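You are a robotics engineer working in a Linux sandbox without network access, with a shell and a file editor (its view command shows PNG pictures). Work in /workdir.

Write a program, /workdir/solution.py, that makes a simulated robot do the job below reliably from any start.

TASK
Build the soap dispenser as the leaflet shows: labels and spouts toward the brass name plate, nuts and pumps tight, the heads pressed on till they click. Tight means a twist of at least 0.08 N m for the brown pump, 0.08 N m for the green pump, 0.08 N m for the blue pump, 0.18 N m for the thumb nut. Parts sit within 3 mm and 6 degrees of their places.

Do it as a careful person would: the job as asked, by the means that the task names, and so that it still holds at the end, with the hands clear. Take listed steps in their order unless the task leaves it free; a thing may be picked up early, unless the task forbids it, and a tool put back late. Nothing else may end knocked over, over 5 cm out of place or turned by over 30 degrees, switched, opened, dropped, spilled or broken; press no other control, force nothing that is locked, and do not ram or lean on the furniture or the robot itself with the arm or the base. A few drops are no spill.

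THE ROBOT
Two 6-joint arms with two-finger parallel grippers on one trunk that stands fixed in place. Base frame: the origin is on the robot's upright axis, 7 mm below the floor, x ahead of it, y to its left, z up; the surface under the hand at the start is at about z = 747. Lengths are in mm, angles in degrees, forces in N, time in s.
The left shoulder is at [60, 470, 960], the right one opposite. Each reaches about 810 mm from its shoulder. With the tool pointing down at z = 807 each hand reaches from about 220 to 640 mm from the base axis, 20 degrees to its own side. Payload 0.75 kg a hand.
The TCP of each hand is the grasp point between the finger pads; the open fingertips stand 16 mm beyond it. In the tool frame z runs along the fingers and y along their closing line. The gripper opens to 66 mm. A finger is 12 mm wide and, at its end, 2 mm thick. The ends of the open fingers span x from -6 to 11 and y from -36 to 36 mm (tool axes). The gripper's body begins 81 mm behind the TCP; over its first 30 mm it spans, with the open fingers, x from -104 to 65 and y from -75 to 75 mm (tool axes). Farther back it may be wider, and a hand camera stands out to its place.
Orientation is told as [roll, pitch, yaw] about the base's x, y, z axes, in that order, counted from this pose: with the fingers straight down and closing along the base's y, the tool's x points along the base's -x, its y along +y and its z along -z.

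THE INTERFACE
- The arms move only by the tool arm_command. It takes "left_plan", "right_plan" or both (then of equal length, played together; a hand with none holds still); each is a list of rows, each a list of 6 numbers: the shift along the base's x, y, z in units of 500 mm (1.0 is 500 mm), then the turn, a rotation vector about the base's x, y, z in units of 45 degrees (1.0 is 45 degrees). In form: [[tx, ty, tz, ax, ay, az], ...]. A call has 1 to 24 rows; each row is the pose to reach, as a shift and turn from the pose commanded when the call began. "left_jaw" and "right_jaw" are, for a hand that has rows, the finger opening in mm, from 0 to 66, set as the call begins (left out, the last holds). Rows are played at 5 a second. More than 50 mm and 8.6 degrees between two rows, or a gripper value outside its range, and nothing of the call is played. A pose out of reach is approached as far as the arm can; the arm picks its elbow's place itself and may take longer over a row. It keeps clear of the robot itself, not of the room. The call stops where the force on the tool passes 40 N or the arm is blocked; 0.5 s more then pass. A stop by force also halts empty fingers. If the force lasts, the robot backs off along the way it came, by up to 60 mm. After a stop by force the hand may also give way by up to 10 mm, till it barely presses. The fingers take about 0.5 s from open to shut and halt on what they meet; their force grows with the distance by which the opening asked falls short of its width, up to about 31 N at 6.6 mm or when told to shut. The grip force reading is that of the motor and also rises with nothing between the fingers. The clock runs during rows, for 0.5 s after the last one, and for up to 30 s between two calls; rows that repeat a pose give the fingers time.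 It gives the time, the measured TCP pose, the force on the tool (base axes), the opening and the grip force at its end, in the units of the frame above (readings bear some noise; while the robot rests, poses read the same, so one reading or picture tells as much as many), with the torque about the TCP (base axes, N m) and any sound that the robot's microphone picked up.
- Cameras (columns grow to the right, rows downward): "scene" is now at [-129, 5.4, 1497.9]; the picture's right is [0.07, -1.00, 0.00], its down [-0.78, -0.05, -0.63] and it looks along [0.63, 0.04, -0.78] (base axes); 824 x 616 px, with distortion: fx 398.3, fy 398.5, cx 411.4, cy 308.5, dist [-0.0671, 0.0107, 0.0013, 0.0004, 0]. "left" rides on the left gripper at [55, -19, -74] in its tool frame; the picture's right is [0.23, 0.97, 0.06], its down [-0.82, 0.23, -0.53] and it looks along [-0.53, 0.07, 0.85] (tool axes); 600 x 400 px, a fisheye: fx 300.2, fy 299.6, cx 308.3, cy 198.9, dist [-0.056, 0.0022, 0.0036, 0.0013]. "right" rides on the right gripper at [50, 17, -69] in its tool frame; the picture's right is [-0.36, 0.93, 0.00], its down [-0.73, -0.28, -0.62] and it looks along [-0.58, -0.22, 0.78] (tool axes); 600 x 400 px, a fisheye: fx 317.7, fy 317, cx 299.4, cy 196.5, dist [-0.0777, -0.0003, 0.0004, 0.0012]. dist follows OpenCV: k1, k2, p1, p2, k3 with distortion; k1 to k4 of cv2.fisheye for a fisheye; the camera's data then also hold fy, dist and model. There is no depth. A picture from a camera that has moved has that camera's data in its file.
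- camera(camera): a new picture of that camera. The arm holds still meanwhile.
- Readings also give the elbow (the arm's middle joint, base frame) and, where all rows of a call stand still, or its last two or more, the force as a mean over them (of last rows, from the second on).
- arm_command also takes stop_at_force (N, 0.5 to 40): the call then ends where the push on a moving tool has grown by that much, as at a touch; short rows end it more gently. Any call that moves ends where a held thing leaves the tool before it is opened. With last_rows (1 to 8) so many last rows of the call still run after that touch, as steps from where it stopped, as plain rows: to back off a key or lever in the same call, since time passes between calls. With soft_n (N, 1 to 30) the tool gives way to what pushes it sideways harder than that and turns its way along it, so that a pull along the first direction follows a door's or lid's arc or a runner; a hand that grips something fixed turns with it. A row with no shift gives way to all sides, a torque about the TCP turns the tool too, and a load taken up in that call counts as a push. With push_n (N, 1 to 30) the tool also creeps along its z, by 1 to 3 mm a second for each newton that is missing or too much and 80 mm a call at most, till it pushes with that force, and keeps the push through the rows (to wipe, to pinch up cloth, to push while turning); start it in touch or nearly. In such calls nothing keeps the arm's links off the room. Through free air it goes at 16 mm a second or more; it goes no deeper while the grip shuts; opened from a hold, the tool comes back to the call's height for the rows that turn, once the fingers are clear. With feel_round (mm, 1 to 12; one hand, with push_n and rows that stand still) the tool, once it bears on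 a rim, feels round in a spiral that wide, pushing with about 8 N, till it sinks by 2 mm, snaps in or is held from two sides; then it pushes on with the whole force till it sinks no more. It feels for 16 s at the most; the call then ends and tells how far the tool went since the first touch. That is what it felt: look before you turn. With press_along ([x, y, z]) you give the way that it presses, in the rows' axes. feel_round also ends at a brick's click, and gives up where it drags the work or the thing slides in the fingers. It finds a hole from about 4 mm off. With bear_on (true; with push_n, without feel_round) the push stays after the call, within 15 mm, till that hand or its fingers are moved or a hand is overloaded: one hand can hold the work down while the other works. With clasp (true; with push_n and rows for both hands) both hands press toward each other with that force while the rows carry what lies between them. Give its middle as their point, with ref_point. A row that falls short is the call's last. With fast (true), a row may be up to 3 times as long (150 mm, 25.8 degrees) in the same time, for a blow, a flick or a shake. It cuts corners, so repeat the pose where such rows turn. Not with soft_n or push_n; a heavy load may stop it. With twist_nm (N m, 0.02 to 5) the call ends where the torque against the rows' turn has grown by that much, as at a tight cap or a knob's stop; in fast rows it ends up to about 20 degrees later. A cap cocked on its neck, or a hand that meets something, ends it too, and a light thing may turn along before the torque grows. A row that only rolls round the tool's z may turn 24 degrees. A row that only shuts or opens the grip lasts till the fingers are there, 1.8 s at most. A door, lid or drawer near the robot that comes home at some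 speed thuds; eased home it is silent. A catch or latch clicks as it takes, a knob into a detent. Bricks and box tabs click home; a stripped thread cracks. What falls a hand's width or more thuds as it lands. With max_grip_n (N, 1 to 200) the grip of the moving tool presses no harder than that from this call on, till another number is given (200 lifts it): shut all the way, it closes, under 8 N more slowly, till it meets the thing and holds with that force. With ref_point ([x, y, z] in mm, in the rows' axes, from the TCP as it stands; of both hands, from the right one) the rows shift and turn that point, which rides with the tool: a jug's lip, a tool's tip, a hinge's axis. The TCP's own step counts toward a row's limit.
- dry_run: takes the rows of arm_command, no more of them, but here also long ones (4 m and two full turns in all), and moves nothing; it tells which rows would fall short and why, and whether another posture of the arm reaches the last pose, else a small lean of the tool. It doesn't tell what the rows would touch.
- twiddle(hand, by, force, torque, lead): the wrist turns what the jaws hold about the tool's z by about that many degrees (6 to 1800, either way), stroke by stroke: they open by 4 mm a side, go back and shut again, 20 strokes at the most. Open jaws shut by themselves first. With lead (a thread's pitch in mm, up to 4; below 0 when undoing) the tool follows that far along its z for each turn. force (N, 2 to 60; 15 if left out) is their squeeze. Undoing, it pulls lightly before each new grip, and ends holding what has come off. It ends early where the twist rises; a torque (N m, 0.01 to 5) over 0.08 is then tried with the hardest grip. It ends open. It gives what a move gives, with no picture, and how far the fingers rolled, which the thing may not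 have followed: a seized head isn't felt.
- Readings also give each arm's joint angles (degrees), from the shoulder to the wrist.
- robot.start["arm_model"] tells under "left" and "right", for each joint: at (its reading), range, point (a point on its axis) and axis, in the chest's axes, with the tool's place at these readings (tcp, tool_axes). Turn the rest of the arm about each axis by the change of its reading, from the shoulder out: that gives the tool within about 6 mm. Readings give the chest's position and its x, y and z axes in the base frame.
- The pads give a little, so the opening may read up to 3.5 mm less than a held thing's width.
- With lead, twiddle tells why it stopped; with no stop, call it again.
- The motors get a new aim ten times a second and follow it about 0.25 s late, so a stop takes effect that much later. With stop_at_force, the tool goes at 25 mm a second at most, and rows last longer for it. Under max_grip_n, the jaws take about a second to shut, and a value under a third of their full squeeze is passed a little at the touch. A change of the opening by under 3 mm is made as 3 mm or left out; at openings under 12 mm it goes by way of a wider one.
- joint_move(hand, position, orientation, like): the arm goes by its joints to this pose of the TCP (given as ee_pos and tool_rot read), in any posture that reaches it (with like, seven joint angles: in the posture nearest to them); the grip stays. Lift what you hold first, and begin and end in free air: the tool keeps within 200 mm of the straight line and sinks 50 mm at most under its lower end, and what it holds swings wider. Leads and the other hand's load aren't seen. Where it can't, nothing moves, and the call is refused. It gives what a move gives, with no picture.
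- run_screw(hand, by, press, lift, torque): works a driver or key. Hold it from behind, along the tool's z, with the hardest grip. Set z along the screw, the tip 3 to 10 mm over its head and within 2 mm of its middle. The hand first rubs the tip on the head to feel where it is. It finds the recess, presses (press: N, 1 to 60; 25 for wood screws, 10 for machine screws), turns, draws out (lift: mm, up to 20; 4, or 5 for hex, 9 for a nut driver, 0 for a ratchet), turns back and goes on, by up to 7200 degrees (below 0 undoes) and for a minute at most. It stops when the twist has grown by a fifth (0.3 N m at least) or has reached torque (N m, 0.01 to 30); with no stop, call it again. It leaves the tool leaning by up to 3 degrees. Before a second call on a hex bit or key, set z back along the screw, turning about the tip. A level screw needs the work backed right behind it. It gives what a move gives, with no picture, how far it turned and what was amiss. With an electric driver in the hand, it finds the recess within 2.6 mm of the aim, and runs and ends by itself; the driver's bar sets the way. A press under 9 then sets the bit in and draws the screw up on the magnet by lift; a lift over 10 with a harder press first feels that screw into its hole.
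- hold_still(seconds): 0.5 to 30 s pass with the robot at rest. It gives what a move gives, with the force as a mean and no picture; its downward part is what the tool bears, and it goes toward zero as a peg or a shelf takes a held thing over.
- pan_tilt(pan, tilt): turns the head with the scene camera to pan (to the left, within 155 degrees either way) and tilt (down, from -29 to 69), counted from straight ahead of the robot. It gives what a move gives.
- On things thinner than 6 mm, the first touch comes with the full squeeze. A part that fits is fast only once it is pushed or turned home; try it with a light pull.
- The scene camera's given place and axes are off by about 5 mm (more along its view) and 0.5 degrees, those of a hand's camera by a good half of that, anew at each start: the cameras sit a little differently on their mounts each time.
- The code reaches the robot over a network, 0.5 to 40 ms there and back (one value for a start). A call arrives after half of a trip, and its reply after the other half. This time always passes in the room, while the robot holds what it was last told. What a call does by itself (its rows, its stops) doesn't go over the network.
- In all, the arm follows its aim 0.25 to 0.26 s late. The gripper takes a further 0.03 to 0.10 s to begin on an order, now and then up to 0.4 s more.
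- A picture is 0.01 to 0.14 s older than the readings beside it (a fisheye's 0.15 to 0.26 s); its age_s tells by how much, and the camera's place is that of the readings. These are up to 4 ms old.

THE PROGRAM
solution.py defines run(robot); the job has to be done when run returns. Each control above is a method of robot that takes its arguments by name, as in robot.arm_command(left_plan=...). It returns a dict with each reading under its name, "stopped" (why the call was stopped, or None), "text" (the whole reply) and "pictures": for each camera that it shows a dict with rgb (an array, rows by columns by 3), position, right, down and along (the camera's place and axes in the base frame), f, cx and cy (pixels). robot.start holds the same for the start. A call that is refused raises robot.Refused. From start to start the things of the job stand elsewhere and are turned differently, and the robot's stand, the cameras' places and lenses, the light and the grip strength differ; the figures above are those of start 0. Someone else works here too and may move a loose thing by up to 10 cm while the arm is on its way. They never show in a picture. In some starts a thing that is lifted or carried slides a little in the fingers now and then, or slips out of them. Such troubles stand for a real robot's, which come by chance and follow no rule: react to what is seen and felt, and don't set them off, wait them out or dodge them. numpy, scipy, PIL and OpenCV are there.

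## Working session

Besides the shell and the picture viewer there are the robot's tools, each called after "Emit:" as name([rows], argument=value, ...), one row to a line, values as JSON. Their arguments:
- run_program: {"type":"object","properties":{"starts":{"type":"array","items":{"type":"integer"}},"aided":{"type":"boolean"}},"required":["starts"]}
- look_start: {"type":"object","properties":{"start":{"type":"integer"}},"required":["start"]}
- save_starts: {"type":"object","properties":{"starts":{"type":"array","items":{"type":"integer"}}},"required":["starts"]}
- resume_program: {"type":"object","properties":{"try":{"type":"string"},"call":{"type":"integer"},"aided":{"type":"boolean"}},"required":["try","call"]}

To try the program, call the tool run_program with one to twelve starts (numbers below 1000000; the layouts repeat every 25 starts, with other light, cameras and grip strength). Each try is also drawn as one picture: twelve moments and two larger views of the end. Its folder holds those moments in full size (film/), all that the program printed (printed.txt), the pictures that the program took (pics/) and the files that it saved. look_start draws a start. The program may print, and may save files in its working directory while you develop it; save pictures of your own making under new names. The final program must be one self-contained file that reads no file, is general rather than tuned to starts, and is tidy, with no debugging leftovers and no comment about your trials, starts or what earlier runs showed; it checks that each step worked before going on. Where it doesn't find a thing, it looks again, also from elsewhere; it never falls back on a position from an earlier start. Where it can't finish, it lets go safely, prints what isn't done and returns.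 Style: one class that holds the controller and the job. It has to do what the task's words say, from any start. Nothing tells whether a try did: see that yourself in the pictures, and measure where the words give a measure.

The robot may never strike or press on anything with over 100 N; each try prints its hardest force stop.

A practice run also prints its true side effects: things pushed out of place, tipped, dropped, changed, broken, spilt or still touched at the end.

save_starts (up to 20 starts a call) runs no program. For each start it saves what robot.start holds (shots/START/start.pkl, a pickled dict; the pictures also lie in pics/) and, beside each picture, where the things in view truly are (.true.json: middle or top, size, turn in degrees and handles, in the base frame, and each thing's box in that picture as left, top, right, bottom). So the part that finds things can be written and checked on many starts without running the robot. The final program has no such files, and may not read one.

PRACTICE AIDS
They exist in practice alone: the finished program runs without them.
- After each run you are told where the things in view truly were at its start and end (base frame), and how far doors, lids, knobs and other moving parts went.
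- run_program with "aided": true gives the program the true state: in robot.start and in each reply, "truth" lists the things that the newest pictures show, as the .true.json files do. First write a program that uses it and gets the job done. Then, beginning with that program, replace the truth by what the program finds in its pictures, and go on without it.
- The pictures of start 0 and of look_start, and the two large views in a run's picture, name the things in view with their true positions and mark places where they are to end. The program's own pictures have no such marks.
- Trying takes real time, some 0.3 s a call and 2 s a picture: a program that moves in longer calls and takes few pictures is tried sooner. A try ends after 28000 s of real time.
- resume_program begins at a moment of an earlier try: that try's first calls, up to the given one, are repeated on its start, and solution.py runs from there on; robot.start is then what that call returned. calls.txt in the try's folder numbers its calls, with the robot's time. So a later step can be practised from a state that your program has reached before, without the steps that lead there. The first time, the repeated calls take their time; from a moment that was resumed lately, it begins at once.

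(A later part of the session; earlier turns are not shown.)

```bash
cd /workdir; ./sm 047; ./rt 047; wc -l src/*
```

```text
== 047_start127 [1083] VERDICT 12 done worst [1.38 2.07]  0
== 047_start128 [1041] VERDICT 12 done worst [1.51 1.95]  0
== 047_start129 [1178] VERDICT 12 done worst [1.36 1.39]  0
 1 [65] the brown pump isn't where it was | confirm<grasp<pick<relay<set_aside<clear_way<place_base
 1 [383] the lock bar won't go in | mount<install
== 047_start130 [1232] VERDICT 12 done worst [2.25 1.95] gP:[ 0.19 -2.02 0.99 0. -0. ] 0
 1 [251] the left arm was stopped: stopped in row 5 (left hand): the held thing left the tool | swing<glide<pick<fetch<mount<install
 2 [257] the left hand has come down on something | swing<glide<settle<relay<put_down<recover
 1 [988] the right hand has come down on something | swing<trim<settle<grasp<pick<relay<set_aside<fetch<mount<install
 1 [1037] the right hand can't reach its goal | line<glide<settle<line_up<mount<install
== 047_start131 [1241] VERDICT 12 done worst [1.36 1.54]  0
 1 [117] the right arm was stopped: stopped in row 6 (right hand): the held thing left the tool | swing<glide<pick<relay<restore_stand<clear_way<place_base
 1 [245] the left arm was stopped: stopped in row 5 (left hand): the held thing left the tool | swing<glide<pick<fetch<mount<install
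 2 [259] the left arm was stopped: None | swing<glide<settle<grasp<pick<relay<set_aside<fetch<mount<install
== 047_start132 [1041] VERDICT 12 done worst [1.26 1.54]  0
 3 [757] the brown head isn't where it was | confirm<grasp<pick<fetch<mount<install
== 047_start133 [1024] VERDICT 12 done worst [2.22 2.26] gH:[ 0.6 0.76 2. 0. -1.26] 0
 1 [610] the green pump isn't where it was | confirm<grasp<pick<fetch<mount<install
== 047_start135 [912] VERDICT 11 done worst [2.23 3.32] 1N:[ 0.47 -2.05 -0.72 0. 0. ] 0
 1 [880] the blue head isn't where it was | confirm<grasp<pick<fetch<mount<install
 8 [884] the blue head can't be moved | set_aside<fetch<mount<install
== 047_start136 [930] VERDICT 12 done worst [1.77 2.39]  0
== 047_start137 [1284] VERDICT 12 done worst [1.59 2.04]  0
 1 [547] the grip missed the second nut | shut<grasp<pick<fetch<mount<install
== 047_start138 [1138] VERDICT 12 done worst [1.62 1.49]  0
 1 [675] the green pump isn't where it was | confirm<grasp<pick<relay<set_aside<fetch<mount<install
== 047_start139 [1111] VERDICT 12 done worst [1.89 2.68]  0
 1 [69] the brown pump isn't where it was | confirm<grasp<pick<relay<set_aside<clear_way<place_base
 1 [504] the second nut has slid in the fingers | check_hold<fetch<mount<install
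nut 24 1  47_137:1
pump 36 16  47_127:1 47_130:1 47_131:5 47_135:2 47_138:4 47_139:3
bottle 36 7  47_130:1 47_131:5 47_137:1
head 36 1  47_129:1
bar 12 8  47_129:6 47_130:1 47_137:1
   180 src/10_geometry.py
   237 src/20_shapes.py
   336 src/30_vision.py
   132 src/40_hand.py
   167 src/50_state.py
   230 src/55_seeing.py
   169 src/60_moving.py
   100 src/65_finding.py
   323 src/70_handling.py
   434 src/80_job.py
  2308 total
```

```bash
cd /workdir; cat src/70_handling.py
```

```text
    # Planning moves

    def table_edge(self):
        """The outline of the bare table that has been seen, as an upright solid."""
        bare = np.uint8(self.bare > 0.3).reshape(len(set(self.cells[:, 0])), -1)
        bare = cv2.morphologyEx(bare, cv2.MORPH_OPEN, np.ones((5, 5)), borderValue=0)
        return np.insert(ConvexHull(self.cells[bare.ravel() > 0, :2]).equations, 2, 0, 1)[None]

    def effort(self, arm, tools):
        tilt = slant(-tools[..., :3, 2])
        return strain(self.solve(arm, tools)) + np.where(tilt > 76, np.inf, (tilt / 50) ** 2)

    def takings(self, arm, thing, grips, others):
        """Grips on a thing where the hand fits in, and their costs: the easiest and some more."""
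        tools = self.pose(thing) @ np.array([grip.pose for grip in grips])
        costs = self.effort(arm, tools) + [grip.cost for grip in grips]
        jaws = np.array([grip.jaw for grip in grips]) * np.isfinite(costs)
        solids = np.r_[others, self.solids(thing)]
        for jaw in set(jaws) - {0}:
            room = self.room(arm, self.solve(arm, tools[jaws == jaw]), hand_balls(jaw), solids)
            costs[jaws == jaw] += np.where(room < 0, np.inf, np.exp(-abs(room)))
        costs += self.random.uniform(0, 0.2 + self.mishaps, len(grips))
        usable = np.argsort(costs)[:np.isfinite(costs).sum()]
        usable = np.r_[usable[:40], self.random.permutation(usable[40:])[:40]]
        return [grips[index] for index in usable], costs[usable]

    def access(self, thing, others):
        """The cost of the easiest way to take a thing from among these solids."""
        best = np.inf
        for arm in self.arms:
            for grip, cost in zip(*self.takings(arm, thing, thing.grips, others)):
                way = cost + 1.5 < best and self.way(arm, thing, thing.pose, grip, others, 0)
                best = min(best, cost + way.risk) if way else best
        return best

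    def way(self, arm, thing, pose, grip, others, rise):
        """The shifts that lead out from a grip on a thing at this pose, and their risk.

        With a rise, the thing is in the dispenser and the way leads that far straight up.
        """
        tool, balls = pose @ grip.pose, hand_balls(grip.jaw)
        solids = others if thing.hand else np.r_[others, placed(thing.shape.solids, pose)]
        if self.room(arm, self.solve(arm, tool[None]), balls, solids)[0] < 0:
            return None
        flat = [unit(axis * (1, 1, 0)) for axis in (-tool[:3, 2], pose[:3, 2], -pose[:3, 2])]
        direct = [70 * Z, -80 * tool[:3, 2]] + [130 * pose[:3, 2]] * int(0.2 < pose[2, 2] < 0.98)
        outs, ways = direct + [size * axis for size in (70, 150) for axis in flat], []
        for rank, out in enumerate([rise * Z] if rise else outs):
            shifts = np.outer((0, 0.12, 0.3, 0.5, 0.75, 1), out)
            if rank >= len(direct):
                shifts = shifts[[0, 1, 2, 3, 5, 5]] + np.outer((0, 12, 12, 12, 12, 60), Z)
            path = self.solve(arm, shift(shifts) @ tool)
            if headroom(path).min() < 0:
                continue
            room = self.room(arm, path, balls, solids[1:])
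            if not rise:
                track = refined(np.r_[shifts, shifts[-1:] + 45 * Z], 4)
                load = clearance(others[1:], hull(thing, pose)[:, :3] + track[:, None]).min(-1)
                load -= np.minimum(np.where(length(track) < 20, -3, 3), load[0] - 2)
                room = np.minimum(room, load[1:].reshape(-1, 4).min(-1))
            if room.min() > 0 and room[-1] > 4:
                ways.append(Record(shifts=shifts, risk=rank / 5 + 3 * np.exp(-room / 3).max()))
                if room.min() > 4:
                    break
        return min(ways, key=lambda way: way.risk, default=None)

    def plan(self, thing, goals, grips, costs=0, rise=0, keep_off=()):
        """The easiest move of a thing to one of the goals: an arm, a grip and both ways."""
        others, moves = self.obstacles(thing), []
        crowded = np.concatenate([others, *keep_off])
        for arm in [thing.hand] if thing.hand else self.arms:
            if thing.hand:
                usable = [altered(arm.grip, pose=invert(thing.pose))]
                taking, ways_in = 0, {0: Record(risk=0)}
            else:
                (usable, taking), ways_in = self.takings(arm, thing, grips, others), {}
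            poses = np.reshape([grip.pose for grip in usable], (-1, 4, 4))
            totals = (taking + self.effort(arm, goals[:, None] @ poses)
                      + np.reshape(costs, (-1, 1)) + 0.2 * arm.parked)
            trials = np.zeros(len(goals))
            for row, column in zip(*np.unravel_index(np.argsort(totals, None), totals.shape)):
                total, grip = totals[row, column], usable[column]
                if trials.sum() > 200 or total + 0.3 >= min([move.cost for move in moves] + [np.inf]):
                    break
                if trials[row] > 3 + 400 / len(goals):
                    continue
                if column not in ways_in:
                    ways_in[column] = self.way(arm, thing, self.pose(thing), grip, others,
                                               thing.mounted and thing.fitting.rise)
                way_in = ways_in[column]
                way_out = way_in and self.way(arm, thing, goals[row], grip, crowded, rise)
                trials[row] += 20 if way_out else bool(way_in)
                if way_out:
                    moves.append(Record(arm=arm, grip=grip, goal=goals[row], way_in=way_in,
                                        way_out=way_out, cost=total + way_in.risk + way_out.risk))
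        return min(moves, key=lambda move: move.cost, default=None)

    def seats(self, thing):
        """The poses on the base where a part may go and no other one is."""
        taken = [other.seat[:3, 3] for other in self.parts if other.mounted and other is not thing]
        return np.concatenate([shift(place) @ thing.fitting.spins for place in thing.places
                               if all(length(spot - place) > 5 for spot in taken)])

    def free_spots(self, thing, rests, keep_off):
        """Resting poses on bare table, and their costs for being near other things or the edge."""
        cells = self.cells[(self.bare > 0.3) & (self.cells[:, 0] < 620)
                           & (abs(self.cells[:, 1]) < 580)]
        spots = (self.table.pose @ shift(self.random.choice(cells, 2500))
                 @ turn(Z, self.random.uniform(0, 360, 2500)) @ self.random.choice(rests, 2500))
        points = carry(spots, hull(thing, ROOM)[:, :3])
        margin = -clearance(self.table_edge(), points).max(-1) - (45 if thing.round else 30)
        solids = np.concatenate([self.obstacles(thing)[1:], placed(STAND_PLACE, self.home),
                                 *self.bar_rest, *keep_off])
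        shadows = points * (1, 1, 0) + carry(self.table.pose, 6 * Z)
        room = np.minimum(clearance(solids, shadows), clearance(solids, points)).min(-1)
        fine = (room > 20 - 1.5 * self.mishaps) & (margin > -3 * self.mishaps)
        return spots[fine], 3 * np.exp(-room[fine] / 30) + 4 * np.exp(-margin[fine] / 30)

    def plan_mount(self, thing):
        """The move that takes a part to its seat, or the stand back to its place."""
        if not thing.fitting:
            return self.plan(thing, self.home[None], thing.grips)
        return self.plan(thing, self.site @ self.seats(thing),
                         [grip for grip in thing.grips if grip.final], rise=thing.fitting.rise)

    def onward(self, thing, poses, site):
        """Each arm's effort to mount a part from each of these poses, by its reach alone."""
        tools = np.array([grip.pose for grip in thing.grips if grip.final])
        seats, efforts = site @ self.seats(thing)[:, None] @ tools, []
        for arm in self.arms:
            mounting = np.maximum(*[self.effort(arm, shift(Z * height) @ seats)
                                    for height in (0, thing.fitting.rise)]).min(0)
            best = np.argsort(mounting + self.random.uniform(0, 2, len(tools)))[:60]
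            taking = self.effort(arm, poses[:, None] @ tools[best])
            efforts.append(np.min(taking + mounting[best], -1))
        return np.array(efforts)

    def plan_relay(self, thing, rests, waiting):
        """A move to a free spot away from the waiting things; if possible, one to mount from."""
        keep_off = self.reserved + [self.solids(other, 40) for other in waiting]
        spots, costs = self.free_spots(thing, rests, keep_off)
        costs += length(spots[:, :3, 3] - self.pose(thing)[:3, 3]) / 500
        costs += self.random.uniform(0, 0.5, len(costs))
        onward = self.onward(thing, spots, self.site) if thing.fitting else 0 * costs[None]
        astray, moves = 12 + length(spots[:, :2, 3] - (330, 0)) / 40, []
        for _ in range(8):
            move = self.plan(thing, spots, thing.grips, costs + np.minimum(onward.min(0), astray),
                             keep_off=keep_off)
            if not move:
                break
            move.sequel = self.plan_mount(altered(thing, pose=move.goal, hand=None, mounted=False))
            if move.sequel:
                return move
            moves.append(move)
            spacing = length(spots[:, :3, 3] - move.goal[:3, 3])
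            costs += 2 * (spacing < 50)
            onward[onward[:, spacing < 1].min(1).argmin()] += 2
        return moves[self.random.integers(len(moves))] if moves else None

    def plan_tug(self, thing):
        """A drag of a badly placed part into the open and toward an arm."""
        steps = np.concatenate([circle(24) * size for size in (35, 80)])
        tracks = shift(np.linspace(0 * steps, steps, 8, axis=1)) @ thing.pose
        points = carry(tracks, hull(thing, ROOM)[:, :3])
        room = np.minimum(clearance(self.obstacles(thing)[1:], points),
                          -clearance(self.table_edge(), points)).min(-1)
        span = np.min([length(points[:, -1].mean(1) - arm.shoulder[:3, 3]) for arm in self.arms], 0)
        costs = abs(span - 480) / 25 + 8 * np.exp(-room[:, -1] / 30)
        free = room.min(-1) > np.minimum(room[:, 0] - 1, 8)
        return self.plan(thing, tracks[free, -1], pinches(thing), costs[free])

    # Picking up and putting down

    def confirm(self, arm, thing, planned):
        """Looks whether a thing still is where a move was planned for."""
        self.look(arm)
        if not thing.trust or max(departure(thing, self.pose(thing), planned)) > 15:
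            raise RuntimeError(f"the {thing.name} isn't where it was")

    def shut(self, arm, thing):
        self.jaw(arm, 0)
        if abs(self.opening(arm) + 1 - arm.grip.width) > arm.grip.leeway:
            thing.trust, thing.fit, thing.upset = 0, 0, max(thing.upset, 1)
            raise RuntimeError(f"the grip missed the {thing.name}")

    def grasp(self, thing, move):
        """Closes a hand on a thing, and tells the thing's pose in it."""
        arm, grip, shifts, planned = move.arm, move.grip, move.way_in.shifts, self.pose(thing)
        self.note("move", thing, arm, move.cost, move.goal[:3, 3], grip.width,
                  slant(-(planned @ grip.pose)[:3, 2]), shifts[-1])
        arm.grip = grip
        self.travel(arm, self.solve(arm, shift(shifts[-1]) @ planned @ grip.pose), grip.jaw)
        self.confirm(arm, thing, planned)
        path = self.solve(arm, shift(shifts) @ self.pose(thing) @ grip.pose)
        if self.room(arm, path, self.balls(arm), self.obstacles(thing)[1:]).min() < -4:
            raise RuntimeError(f"something has come in the way to the {thing.name}")
        if length(shifts[-1] * (1, 1, 0)) > 60:
            self.swing(arm, through([arm.joints, path[-2]]))
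        self.settle(arm, shift(shifts[2]) @ self.pose(thing) @ grip.pose, 2)
        self.confirm(arm, thing, planned)
        self.settle(arm, self.pose(thing) @ grip.pose, 1.0, 8)
        held = invert(self.tool(arm)) @ self.pose(thing)
        self.shut(arm, thing)
        self.note("gripped", thing, self.opening(arm), gap(held, invert(grip.pose)))
        return shift(-Y * carry(held @ grip.pose, 11 * Z)) @ held

    def pick(self, thing, move):
        arm, held = move.arm, self.grasp(thing, move)
        self.assume(thing, held, (0.8, 0.3, 0.8, 0.7, 1, 0.7), hand=arm)
        arm.load, arm.sighted, start = thing, None, self.tool(arm)
        for offset in move.way_in.shifts[[1, -2, -1]]:
            self.glide(arm, shift(offset) @ start, 12)
        self.look(arm)

    def holding(self, arm, pose):
        """The tool pose that brings the arm's load to this pose."""
        return pose @ invert(arm.load.pose)

    def release(self, arm, pose, sigma, under):
        thing, arm.load = arm.load, None
        thing.upset = int(under is self.table and thing.upset > 0)
        self.assume(thing, pose, sigma, under=under)
        self.let_go(arm)

    def let_go(self, arm):
        self.jaw(arm, arm.grip.jaw)
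        self.retreat(arm)
        self.look(arm)

    def relay(self, thing, move):
        """Carries a thing to another place on the table."""
        arm, shifts = move.arm, move.way_out.shifts
        if not thing.hand:
            self.pick(thing, move)
        self.travel(arm, self.solve(arm, self.holding(arm, shift(shifts[-1]) @ move.goal)))
        self.look(arm)
        self.settle(arm, self.holding(arm, shift(shifts[1]) @ move.goal), 2)
        self.play(arm, self.line(arm, self.holding(arm, shift(-Z) @ move.goal), 3))
        self.push(arm, arm.joints, 0)
        self.jaw(arm, self.opening(arm) + 4)
        thing.trust = 0
        rest = self.table.pose @ grounded(thing.shape, invert(self.table.pose) @ move.goal)
        self.release(arm, rest, (3, 3, 0.3, 0.2, 0.2, 5), self.table)

    def pull(self, thing, move):
        """Drags a thing along the table, as hard as that takes."""
        arm, aim = move.arm, move.goal @ invert(self.grasp(thing, move))
        ahead = unit(gap(aim, self.tool(arm))[:3] * (1, 1, 0))
        for force in range(5 * (thing is self.base), 22, 4):
            if gap(aim, self.tool(arm))[:3] @ ahead > 4:
                self.play(arm, self.line(arm, aim, 5) + give(arm.joints, force * ahead))
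        self.push(arm, arm.joints, 0)
        thing.pose, thing.trust = shift(gap(self.tool(arm), aim)[:3] * (1, 1, 0)) @ move.goal, 0
        self.loosen(thing, (4, 4, 0, 0, 0, 3))
        arm.haven = self.tool(arm)[:3, 3] + move.way_out.shifts[-1]
        self.let_go(arm)

    def set_aside(self, thing, *waiting):
        """Moves a thing to a free spot. A neighbour that keeps the hand off it goes first.

        What can't be set down in its usual stance is laid on its side, or else dragged.
        """
        for attempt in range(9 if thing.fitting else 5):
            self.find(thing)
            taken = thing if attempt < 5 else altered(thing, grips=pinches(thing))
            if blocker := len(waiting) < 2 and attempt % 5 < 2 and self.blocker(taken, waiting):
                self.set_aside(blocker, thing, *waiting)
            elif move := self.plan_relay(thing, thing.rests[:3 if attempt > 2 else 1], waiting):
                return self.relay(thing, move)
            elif attempt == 1 and len(waiting) < 2:
                self.make_room(thing, *waiting)
            elif move := attempt > 4 and self.plan_tug(thing):
                return self.pull(thing, move)
        raise RuntimeError(f"the {thing.name} can't be moved")

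    def make_room(self, thing, *waiting):
        """Clears the other parts off a spot that a thing could go to, and go on from."""
        others, emptied = without(self.loose_parts(), (thing, *waiting)), copy(self)
        emptied.things = without(self.things, others)
        move = emptied.plan_relay(thing, thing.rests[:1], waiting)
        for other in others if move and move.sequel else ():
            if self.distance(other, placed(thing.shape.solids, move.goal)) < 45:
                self.set_aside(other, thing, altered(thing, pose=move.goal, mounted=False), *waiting)

    def put_down(self, thing):
        """Frees a hand of its load: in its usual stance, on its side, or at last as it hangs."""
        hanging = grounded(thing.shape, shift(-self.pose(thing)[None, :3, 3]) @ self.pose(thing))
        for rests in (thing.rests[:1], thing.rests, hanging):
            for height in (0, 6, 12):
                if move := self.plan_relay(thing, shift(Z * height) @ rests, ()):
                    return self.relay(thing, move)
                thing.upset = 1
        raise RuntimeError(f"the {thing.name} can't be put down")

    def loose_parts(self):
        return [part for part in self.parts if not (part.mounted or part.hand or part is self.bar)]

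    def distance(self, thing, solids):
        return clearance(solids, hull(thing, self.pose(thing))[:, :3]).min()

    def blocker(self, thing, waiting):
        """The neighbour that keeps the hands off a thing, if any. The stand is the last resort."""
        cost = min(self.access(thing, self.obstacles(thing)), 15)
        movable = self.loose_parts() + [self.stand] * int(cost + 2 * self.mishaps > 9)
        others = sorted(without(movable, (thing, *waiting)),
                        key=lambda other: self.distance(thing, self.solids(other)))[:5]
        for gone in [[other] for other in others] + [others[:count] for count in range(2, 6)]:
            if cost > 3.5 and gone and self.access(thing, self.obstacles(thing, *gone)) < cost - 2.5:
                return gone[-1]
        return None

    def restore_stand(self):
        """Puts the pump stand back if it has been moved."""
        for _ in range(5):
            self.find(self.stand)
            if length(gap(self.stand.pose, self.home)) < 22:
                return
            if move := self.plan_mount(self.stand):
                self.relay(self.stand, move)
            else:
                self.set_aside(self.stand)
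        raise RuntimeError("the pump stand isn't back in its place")
```

```bash
cd /workdir; cat src/80_job.py
```

```text
    # Bringing the base within reach. The hands have to come straight down on it.

    def stretch(self, poses):
        """The longest span from shoulder to wrist that the work takes, for each pose of the base."""
        wrists = carry(poses, np.r_[grid(POCKETS, [0], [230]), grid(POSTS, [0], [190])] + Z * HAND)
        return np.min([length(wrists - arm.root.pose[:3, 3]) for arm in self.arms], 0).max(-1)

    def dragged(self, handle, step):
        """The poses that the base trails through when a point on its long axis is pulled."""
        track = [self.base.pose @ shift(X * handle)]
        for _ in range(6):
            swerve = np.cross(track[-1][:3, 0] * handle, step) / (handle ** 2 + GYRATION ** 2)
            track.append(nudge(track[-1], np.r_[step, np.degrees(swerve)] / 6))
        return track @ shift(-X * handle)

    def in_way(self, thing, track):
        gaps = clearance(FINISHED, carry(invert(track), hull(thing, thing.pose)[:, :3])).min(-1)
        return gaps.min() < min(16, gaps[0] - 3)

    def hindrance(self, thing, solids):
        """The cost of taking a thing past these solids and the room's own."""
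        return self.access(thing, np.r_[self.obstacles(*self.things[1:]), solids])

    def stuck(self):
        """The parts that can't be cleared away while the base stands where it does."""
        return [self.bar] + [part for part in self.loose_parts()
                             if self.hindrance(part, self.solids(self.base, 3)) > 9]

    def choose_drag(self):
        """The easiest drag of the base to where it leaves room for everything else."""
        drags = grid(range(-300, 301, 15), range(-300, 301, 15), [0], (0, *POSTS))
        fixed, stuck = self.obstacles(self.base, *self.loose_parts())[1:], self.stuck()
        corners, top, best = hull(self.base, ROOM)[:, :3], self.table_edge(), Record(cost=np.inf)
        wanted = [thing for thing in stuck if self.hindrance(thing, self.deck) < 15]
        for *step, handle in drags[np.argsort(length(drags[:, :3]))]:
            track = self.dragged(handle, step)
            stretch, points = self.stretch(track[-1]), carry(track, corners)
            cost = any(step) + length(step) / 100 + max(stretch - 575, 0) / 12
            if cost >= best.cost or stretch > (588 if any(step) else 594):
                continue
            room = clearance(fixed, points).min(-1)
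            overhang = np.mean(clearance(top, points) > CELL / 2, -1)
            if (room.min() < min(14, room[0] - 3) or overhang[-1] > max(overhang[0], 0.25)
                    or any(self.in_way(thing, track) for thing in stuck + [self.stand])):
                continue
            cost += any(step) * (3 * np.exp(-room[-1] / 20) + 6 * overhang[-1])
            cost += sum(self.in_way(part, track) for part in self.loose_parts())
            if cost < best.cost:
                cost += sum(min(self.onward(part, part.pose[None], track[-1]).min(), 8) * weight
                            for part, weight in zip(self.parts, (0.08, 0.08, 0.08, 0.5)))
            if cost < best.cost and all(self.hindrance(thing, placed(FINISHED, track[-1], 3)) < 15
                                        for thing in wanted):
                best = Record(handle=handle, step=np.array(step), track=track, cost=cost)
        if best.cost == np.inf:
            raise RuntimeError("there is no place within reach for the base")
        return best

    def clear_way(self, track):
        """Moves the parts that the base would run into, or that it or the stand would wall in."""
        walls = np.r_[placed(FINISHED, self.site, 3), placed(self.stand.shape.solids, self.home, 3)]
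        self.reserved = [placed(FINISHED, pose) for pose in track] + [placed(FINISHED, self.site, 15)]
        for part in without(self.loose_parts(), self.stuck()):
            if self.in_way(part, track) or self.hindrance(part, walls) > 5:
                self.set_aside(part)
        self.restore_stand()

    def slide(self, drag):
        """Drags the base, which is too heavy to lift, a stretch toward its site."""
        base, step = self.base, drag.step / np.ceil(length(drag.step) / 100)
        goal = self.dragged(drag.handle, step)[-1]
        grips = [grip for grip in base.grips if abs(grip.pose[0, 3] - drag.handle) < 55]
        move = self.plan(base, goal[None], grips)
        if move:
            self.pull(base, move)
        elif blocker := self.blocker(altered(base, grips=grips), ()):
            self.set_aside(blocker, base)
        else:
            raise RuntimeError("no hand gets at the base")

    def place_base(self):
        for _ in range(10):
            self.read_mark(self.base)
            drag = self.choose_drag()
            self.site = drag.track[-1]
            self.note("site", drag.handle, drag.step, drag.cost, self.stretch(self.base.pose))
            self.clear_way(drag.track)
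            if not drag.step.any():
                return
            self.slide(drag)
        raise RuntimeError("the base doesn't come within reach")

    # Mounting a part

    def target(self, thing, height=0):
        """The pose this high over a part's seat, in line with the part that carries it."""
        seat = thing.seat.copy()
        if thing.support:
            level = seat[2, 3] - thing.support.seat[2, 3]
            seat[:2, 3] = carry(thing.support.pose, Z * level)[:2]
        return self.base.pose @ shift(Z * height) @ seat

    def miss(self, thing, tip=ROOM):
        return gap(self.pose(thing) @ tip, self.target(thing) @ tip)

    def lead(self, thing, gate, offset=0):
        """How far a part's worst point is beside a gate, and how high above it."""
        misses = np.array([self.miss(thing, tip)[:3] - offset for tip in gate.tips])
        return length(misses[:, :2]).max(), misses[:, 2].max() - gate.entry

    def fetch(self, thing):
        """Brings a part over its seat, by way of other spots if no single grip can do that."""
        for relays in range(5):
            if not self.read_mark(self.base):
                raise LookupError("the name plate can't be made out")
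            sure = self.read_mark(thing)
            self.site = self.base.pose
            move = sure and self.plan_mount(thing)
            if move:
                arm, thing.seat = move.arm, invert(self.site) @ move.goal
                self.pick(thing, move)
                self.check_hold(arm)
                over = self.solve(arm, self.holding(arm, self.target(thing, thing.fitting.rise)))
                for joints in [*self.peeks(arm, over), over]:
                    self.travel(arm, joints)
                    self.confirm(arm, self.base, self.site)
                return arm
            if relays:
                self.make_room(thing)
            self.set_aside(thing)
        raise RuntimeError(f"no grip brings the {thing.name} to its place")

    def peeks(self, arm, joints):
        """The bar hides the base from the hand's camera. These postures hold it crosswise."""
        turned = joints + np.outer((-50, 50), np.eye(6)[5])
        free = self.room(arm, turned, self.balls(arm), self.obstacles()) > 12
        return turned[free & (headroom(turned) > 0) & (arm.load is self.bar)]

    def check_hold(self, arm):
        thing = arm.load
        stray = gap(invert(thing.pose) @ shift(11 * Z), arm.grip.pose @ shift(11 * Z))
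        if length(stray * (1, 1, 0.6, 0.5, 0.5, 0.2)) > thing.fitting.slip or not thing.trust:
            self.note("stray", stray)
            raise RuntimeError(f"the {thing.name} has slid in the fingers")

    def line_up(self, arm, gate, offset):
        """Brings the load down to a gate in shrinking steps, looking after each one."""
        def goal(height):
            return self.holding(arm, shift(offset) @ self.target(thing, gate.entry + height))
        thing = arm.load
        if self.miss(thing)[2] > gate.entry + 20:
            self.settle(arm, goal(20), 3, 10)
        for _ in range(9):
            self.look(arm)
            self.check_hold(arm)
            sideways, height = self.lead(thing, gate, offset)
            self.note("line", np.r_[sideways, height], self.miss(thing, gate.tips.mean(0)))
            if height < -3 or (height < 5.5 and sideways < gate.tolerance):
                return
            if height < 4:
                self.trim(arm, goal(height), thing.pose @ gate.tips.mean(0))
            else:
                self.glide(arm, goal(max(0.55 * height, 2.5)), 3)

    def lower(self, arm, height, offset=0 * Z):
        goal = self.holding(arm, shift(offset) @ self.target(arm.load, height))
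        return self.play(arm, self.line(arm, goal, 2))

    def sink(self, arm, gate, offset):
        """Lowers the load into a gate, and tells whether it went in.

        A head takes a light push. A nut hardly sinks, but its thread may seize it with a jerk.
        """
        thing = arm.load
        stopped = self.lower(arm, gate.entry - gate.depth, offset)
        if thing.kind == "head":
            self.press(arm, thing, (12, 15))
        if thing.fast or (thing.kind == "nut" and stopped):
            return True
        self.look(arm)
        sideways, height = self.lead(thing, gate)
        self.note("sunk", np.r_[sideways, height], self.miss(thing), self.reading[f"{arm.name}_force"])
        if thing.kind == "nut" and sideways < 1.6:
            return height < 2
        return (height < -gate.depth / 2 and sideways < 3 + 2 * gate.tolerance
                and length(self.miss(thing)[3:5]) < 9)

    def press(self, arm, thing, forces):
        """Pushes a head down ever harder till it clicks. Tells whether it gave way instead."""
        joints, start = arm.joints, self.tool(arm)
        for force in forces:
            self.push(arm, joints, force)
            self.note("push", force, self.reading[f"{arm.name}_force"], self.tool(arm)[:3, 3])
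            gone = length(gap(self.tool(arm), start)[:3]) > 11
            if thing.fast or gone:
                break
        self.push(arm, arm.joints, 0)
        return gone and not thing.fast

    def draw_back(self, arm, gate):
        """Lifts the load out of a gate, and tells whether it came. A caught nut doesn't."""
        before, nut = self.tool(arm), arm.load.kind == "nut"
        lift = 11 if nut else 8 + max(gate.entry - self.miss(arm.load)[2], 0)
        self.play(arm, self.line(arm, shift(lift * Z) @ before, 3))
        self.note("pulled", gap(self.tool(arm), before), self.reading[f"{arm.name}_force"])
        caught = nut and length(gap(self.tool(arm), before)[:3] * (0.7, 0.7, 1)) < 3.5
        if caught:
            self.push(arm, arm.joints, 0)
        return not caught

    def mount(self, thing):
        """Puts a part on its seat. Further tries vary the aim where the camera is least sure."""
        arm = self.fetch(thing)
        away = unit(gap(self.pose(thing), self.tool(arm) @ arm.camera.pose)[:3] * (1, 1, 0))
        for gate in thing.fitting.gates:
            for distance in (0, 0, 1.2, -1.2, 2.4, -2.4):
                offset = distance * (away + self.random.normal(0, 0.3) * np.cross(Z, away))
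                self.line_up(arm, gate, offset)
                if self.sink(arm, gate, offset) or not self.draw_back(arm, gate):
                    break
            else:
                raise RuntimeError(f"the {thing.name} won't go in")
        if gate.depth > 5:
            self.lower(arm, thing.fitting.rest)
        self.leave(arm)

    def leave(self, arm, doubt=1):
        """Lets go of a part in its place."""
        thing = arm.load
        rest = invert(self.base.pose) @ self.target(thing, thing.fitting.rest * (not thing.fast))
        self.jolt(1)
        self.release(arm, rest, doubt * np.array([1, 1, 1, 0.2, 0.2, 5]), self.base)

    # Fastening a part

    def over(self, arm, thing, level):
        """The tool pose, at its present roll, with the pads on a part's axis at this level."""
        axis = self.target(thing) @ shift(Z * (level + 11))
        axis[:2, 3] = carry(self.pose(thing), 8 * Z)[:2]
        return axis @ turn(Z, heading((invert(axis) @ self.tool(arm))[:3, 1]) - 90) @ DOWN

    def come_over(self, thing, jaw):
        """Brings the handier arm upright over a mounted part."""
        tool = self.target(thing, 75) @ DOWN
        postures = [np.r_[self.solve(arm, tool)[:5], 0] for arm in self.arms]
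        choice = np.argmin(strain(np.array(postures)) + [arm.parked / 2 for arm in self.arms])
        arm, joints = self.arms[choice], postures[choice]
        arm.grip, joints[5] = thing.grips[0], arm.joints[5]
        self.travel(arm, joints, jaw)
        self.confirm(arm, thing, self.pose(thing))
        return arm

    def twist(self, arm):
        return -np.dot(self.reading[f"{arm.name}_wrist_torque"], self.read_tool(arm.name)[:3, 2])

    def torque_up(self, arm, torque):
        """Turns on in small steps, well past the torque or till the part begins to roll out of
        the fingers, and tells the highest twist."""
        twists, opening = [0], max(self.opening(arm), arm.grip.width - 2.5)
        while (len(twists) < 22 and arm.joints[5] < 172 and self.opening(arm) > opening - 1
               and np.mean(twists[-2:]) < torque + 0.11):
            self.roll(arm, arm.joints[5] + arm.lag[5] + 1.5, 2)
            twists.append(self.twist(arm))
        self.note("twists", (1000 * np.array(twists)).astype(int), arm.joints[5])
        self.jolt(2)
        return np.convolve(twists, (0.5, 0.5)).max()

    def tighten(self, thing):
        """Screws a nut or pump down stroke by stroke, till it is tight.

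        Once it is snug, it is taken nearer the middle of the pads, off the wrist's axis.
        """
        fitting, arm = thing.fitting, self.come_over(thing, thing.grips[0].jaw)
        height, twist = np.clip(self.miss(thing)[2], 0, fitting.rest), 0
        self.settle(arm, self.over(arm, thing, height + 28), 2)
        for _ in range(int(1.5 * fitting.rest / fitting.pitch) + 3):
            self.roll(arm, -STROKE)
            self.confirm(arm, thing, self.pose(thing))
            height = np.clip(self.miss(thing)[2], 0, fitting.rest)
            aside = shift(-2.5 * X * (twist > 0.12))
            self.settle(arm, self.over(arm, thing, height + 8.5) @ aside, 1, 4)
            self.shut(arm, thing)
            self.push(arm, arm.joints, 4)
            start = arm.joints[5]
            stopped = twist > 0.12 or self.roll(arm, STROKE, 14, fitting.pitch, twist_nm=0.1)
            self.note("stroke", height, arm.joints[5], stopped, self.miss(thing), self.opening(arm))
            sunk = min(height, fitting.pitch * (arm.joints[5] - start) / 360)
            thing.pose = shift(-Z * sunk) @ thing.pose
            self.loosen(thing, (0.3, 0.3, 0.6 * fitting.pitch, 0, 0, 0))
            self.jolt(0.5)
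            twist = self.torque_up(arm, fitting.torque) if stopped else 0
            thing.fast = twist > fitting.torque + 0.07
            if thing.fast:
                return self.let_go(arm)
            self.jaw(arm, arm.grip.jaw)
        raise RuntimeError(f"the {thing.name} doesn't come tight")

    def press_home(self, thing):
        """Presses a stiff head on with the shut fingertips."""
        arm = self.come_over(thing, 30)
        for level in (55, 45):
            self.settle(arm, self.over(arm, thing, level) @ shift(-3.6 * X), 1, 5)
            self.look(arm)
        self.jaw(arm, 6)
        self.play(arm, self.line(arm, self.over(arm, thing, 30) @ shift(-3.6 * X), 2))
        if self.press(arm, thing, range(12, 41, 4)):
            self.lose(thing)
        self.loosen(thing, (0.5, 0.5, 8, 1, 1, 2))
        self.jolt(2)
        self.retreat(arm)
        self.let_go(arm)
        if not thing.fast:
            raise RuntimeError(f"the {thing.name} didn't click")

    def straighten(self, thing):
        """Turns a head on its stem till the spout points toward the name plate."""
        arm = self.come_over(thing, thing.grips[0].jaw)
        askew = heading((invert(self.pose(thing)) @ self.tool(arm))[:3, 1])
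        self.roll(arm, (arm.joints[5] + askew + 90) % 180 - 90)
        for level in (45, 30):
            self.settle(arm, self.over(arm, thing, level), 2)
            self.confirm(arm, thing, self.pose(thing))
        self.settle(arm, self.over(arm, thing, 9), 1, 4)
        self.shut(arm, thing)
        start = arm.joints[5]
        self.roll(arm, np.clip(start + self.miss(thing)[5], -STROKE, STROKE), 5)
        thing.pose = thing.pose @ turn(Z, start - arm.joints[5])
        self.loosen(thing, self.freedom(thing))
        self.let_go(arm)

    def present(self, thing):
        """Whether a mounted part is still there. One that didn't show is looked at anew."""
        fits = [thing.fit]
        while len(fits) < 5 and thing.fit <= GOOD_FIT:
            self.examine(thing)
            fits.append(thing.fit)
        thing.trust = max(thing.trust, *fits) if max(fits) > POOR_FIT + 0.1 else 0
        return thing.trust > 0

    def seated(self, thing):
        distance, angle = departure(thing, self.pose(thing), self.target(thing, 1))
        self.note("seated", thing, self.miss(thing), int(100 * thing.fit), int(100 * thing.trust))
        return distance < 3 + thing.fast and angle < 6

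    def install(self, thing):
        self.current = thing
        self.find(self.base)
        if self.stretch(self.base.pose) > 599:
            self.place_base()
        if thing.mounted and not self.present(thing):
            self.lose(thing)
        in_place = self.engaged if thing.fitting.rest else self.seated
        if not thing.mounted or not (thing.fast or in_place(thing)):
            self.mount(thing)
        if thing.fitting.pitch and not thing.fast:
            self.tighten(thing)
        elif thing.kind == "head" and not thing.fast:
            self.press_home(thing)
        for _ in range(3):
            if thing.kind == "head" and self.present(thing) and abs(self.miss(thing)[5]) > 2.5:
                self.straighten(thing)
        thing.done = self.present(thing) and self.seated(thing)
        if not thing.done:
            self.loosen(thing, 2 * self.freedom(thing))
            self.examine(thing)
            thing.done = self.present(thing) and self.seated(thing)
        if not thing.done and not (thing.fast and thing.trust):
            raise RuntimeError(f"the {thing.name} doesn't sit in its place")

    # The job

    def lose(self, thing):
        """Takes a thing to have fallen, and to lie somewhere below where it was."""
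        place = shift(self.pose(thing)[:3, 3] * (1, 1, 0))
        self.assume(thing, self.table.pose @ place @ thing.rests[0], (30, 30, 1, 1, 1, 15),
                    under=self.table)
        thing.trust, thing.upset, thing.fast = 0, 1, False
        thing.votes[:] = 0

    def engaged(self, thing):
        """Whether a part is down on its seat, where a thread may have caught it."""
        miss = self.miss(thing)
        return thing.fitting and length(miss[:2]) < 5 and miss[2] < thing.fitting.rest + 4

    def recover(self):
        """Gets the hands free and clear after a mishap."""
        for arm in self.arms:
            if arm.grip and (arm.load or not arm.parked):
                thing = arm.load
                self.push(arm, arm.joints, 0)
                self.jolt(3)
                empty = self.opening(arm) < 4.5
                if thing and empty and length(self.miss(thing)[:2]) > 12:
                    self.lose(thing)
                    arm.load = None
                elif thing and (empty or self.engaged(thing)):
                    self.leave(arm, 3)
                if not arm.load:
                    self.jaw(arm, arm.grip.jaw)
                self.retreat(arm)
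                self.look(arm)
                if arm.load:
                    self.put_down(arm.load)

    def attempt(self, step, *arguments):
        """Does a step, starting it afresh after a mishap, and tells whether it worked."""
        for self.mishaps in range(9):
            try:
                if self.mishaps:
                    self.recover()
                step(*arguments)
                return True
            except (RuntimeError, LookupError, ValueError, self.robot.Refused) as trouble:
                print(f"Trouble: {trouble}")
                self.note("trouble")
        return False

    def build(self):
        if (self.home is not None or self.attempt(self.survey)) and (
                any(part.mounted for part in self.parts) or self.attempt(self.place_base)):
            for part in self.parts:
                if part.done:
                    continue
                self.note("begin", part)
                if not self.attempt(self.install, part):
                    break
        for step in (self.recover, self.overview, self.restore_stand, self.overview):
            self.attempt(step)
        missing = [part.name for part in self.parts if not part.done]
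        print("Not done: " + ", ".join(missing) if missing else "The dispenser is built.")


def run(robot):
    Dispenser(robot).build()
```

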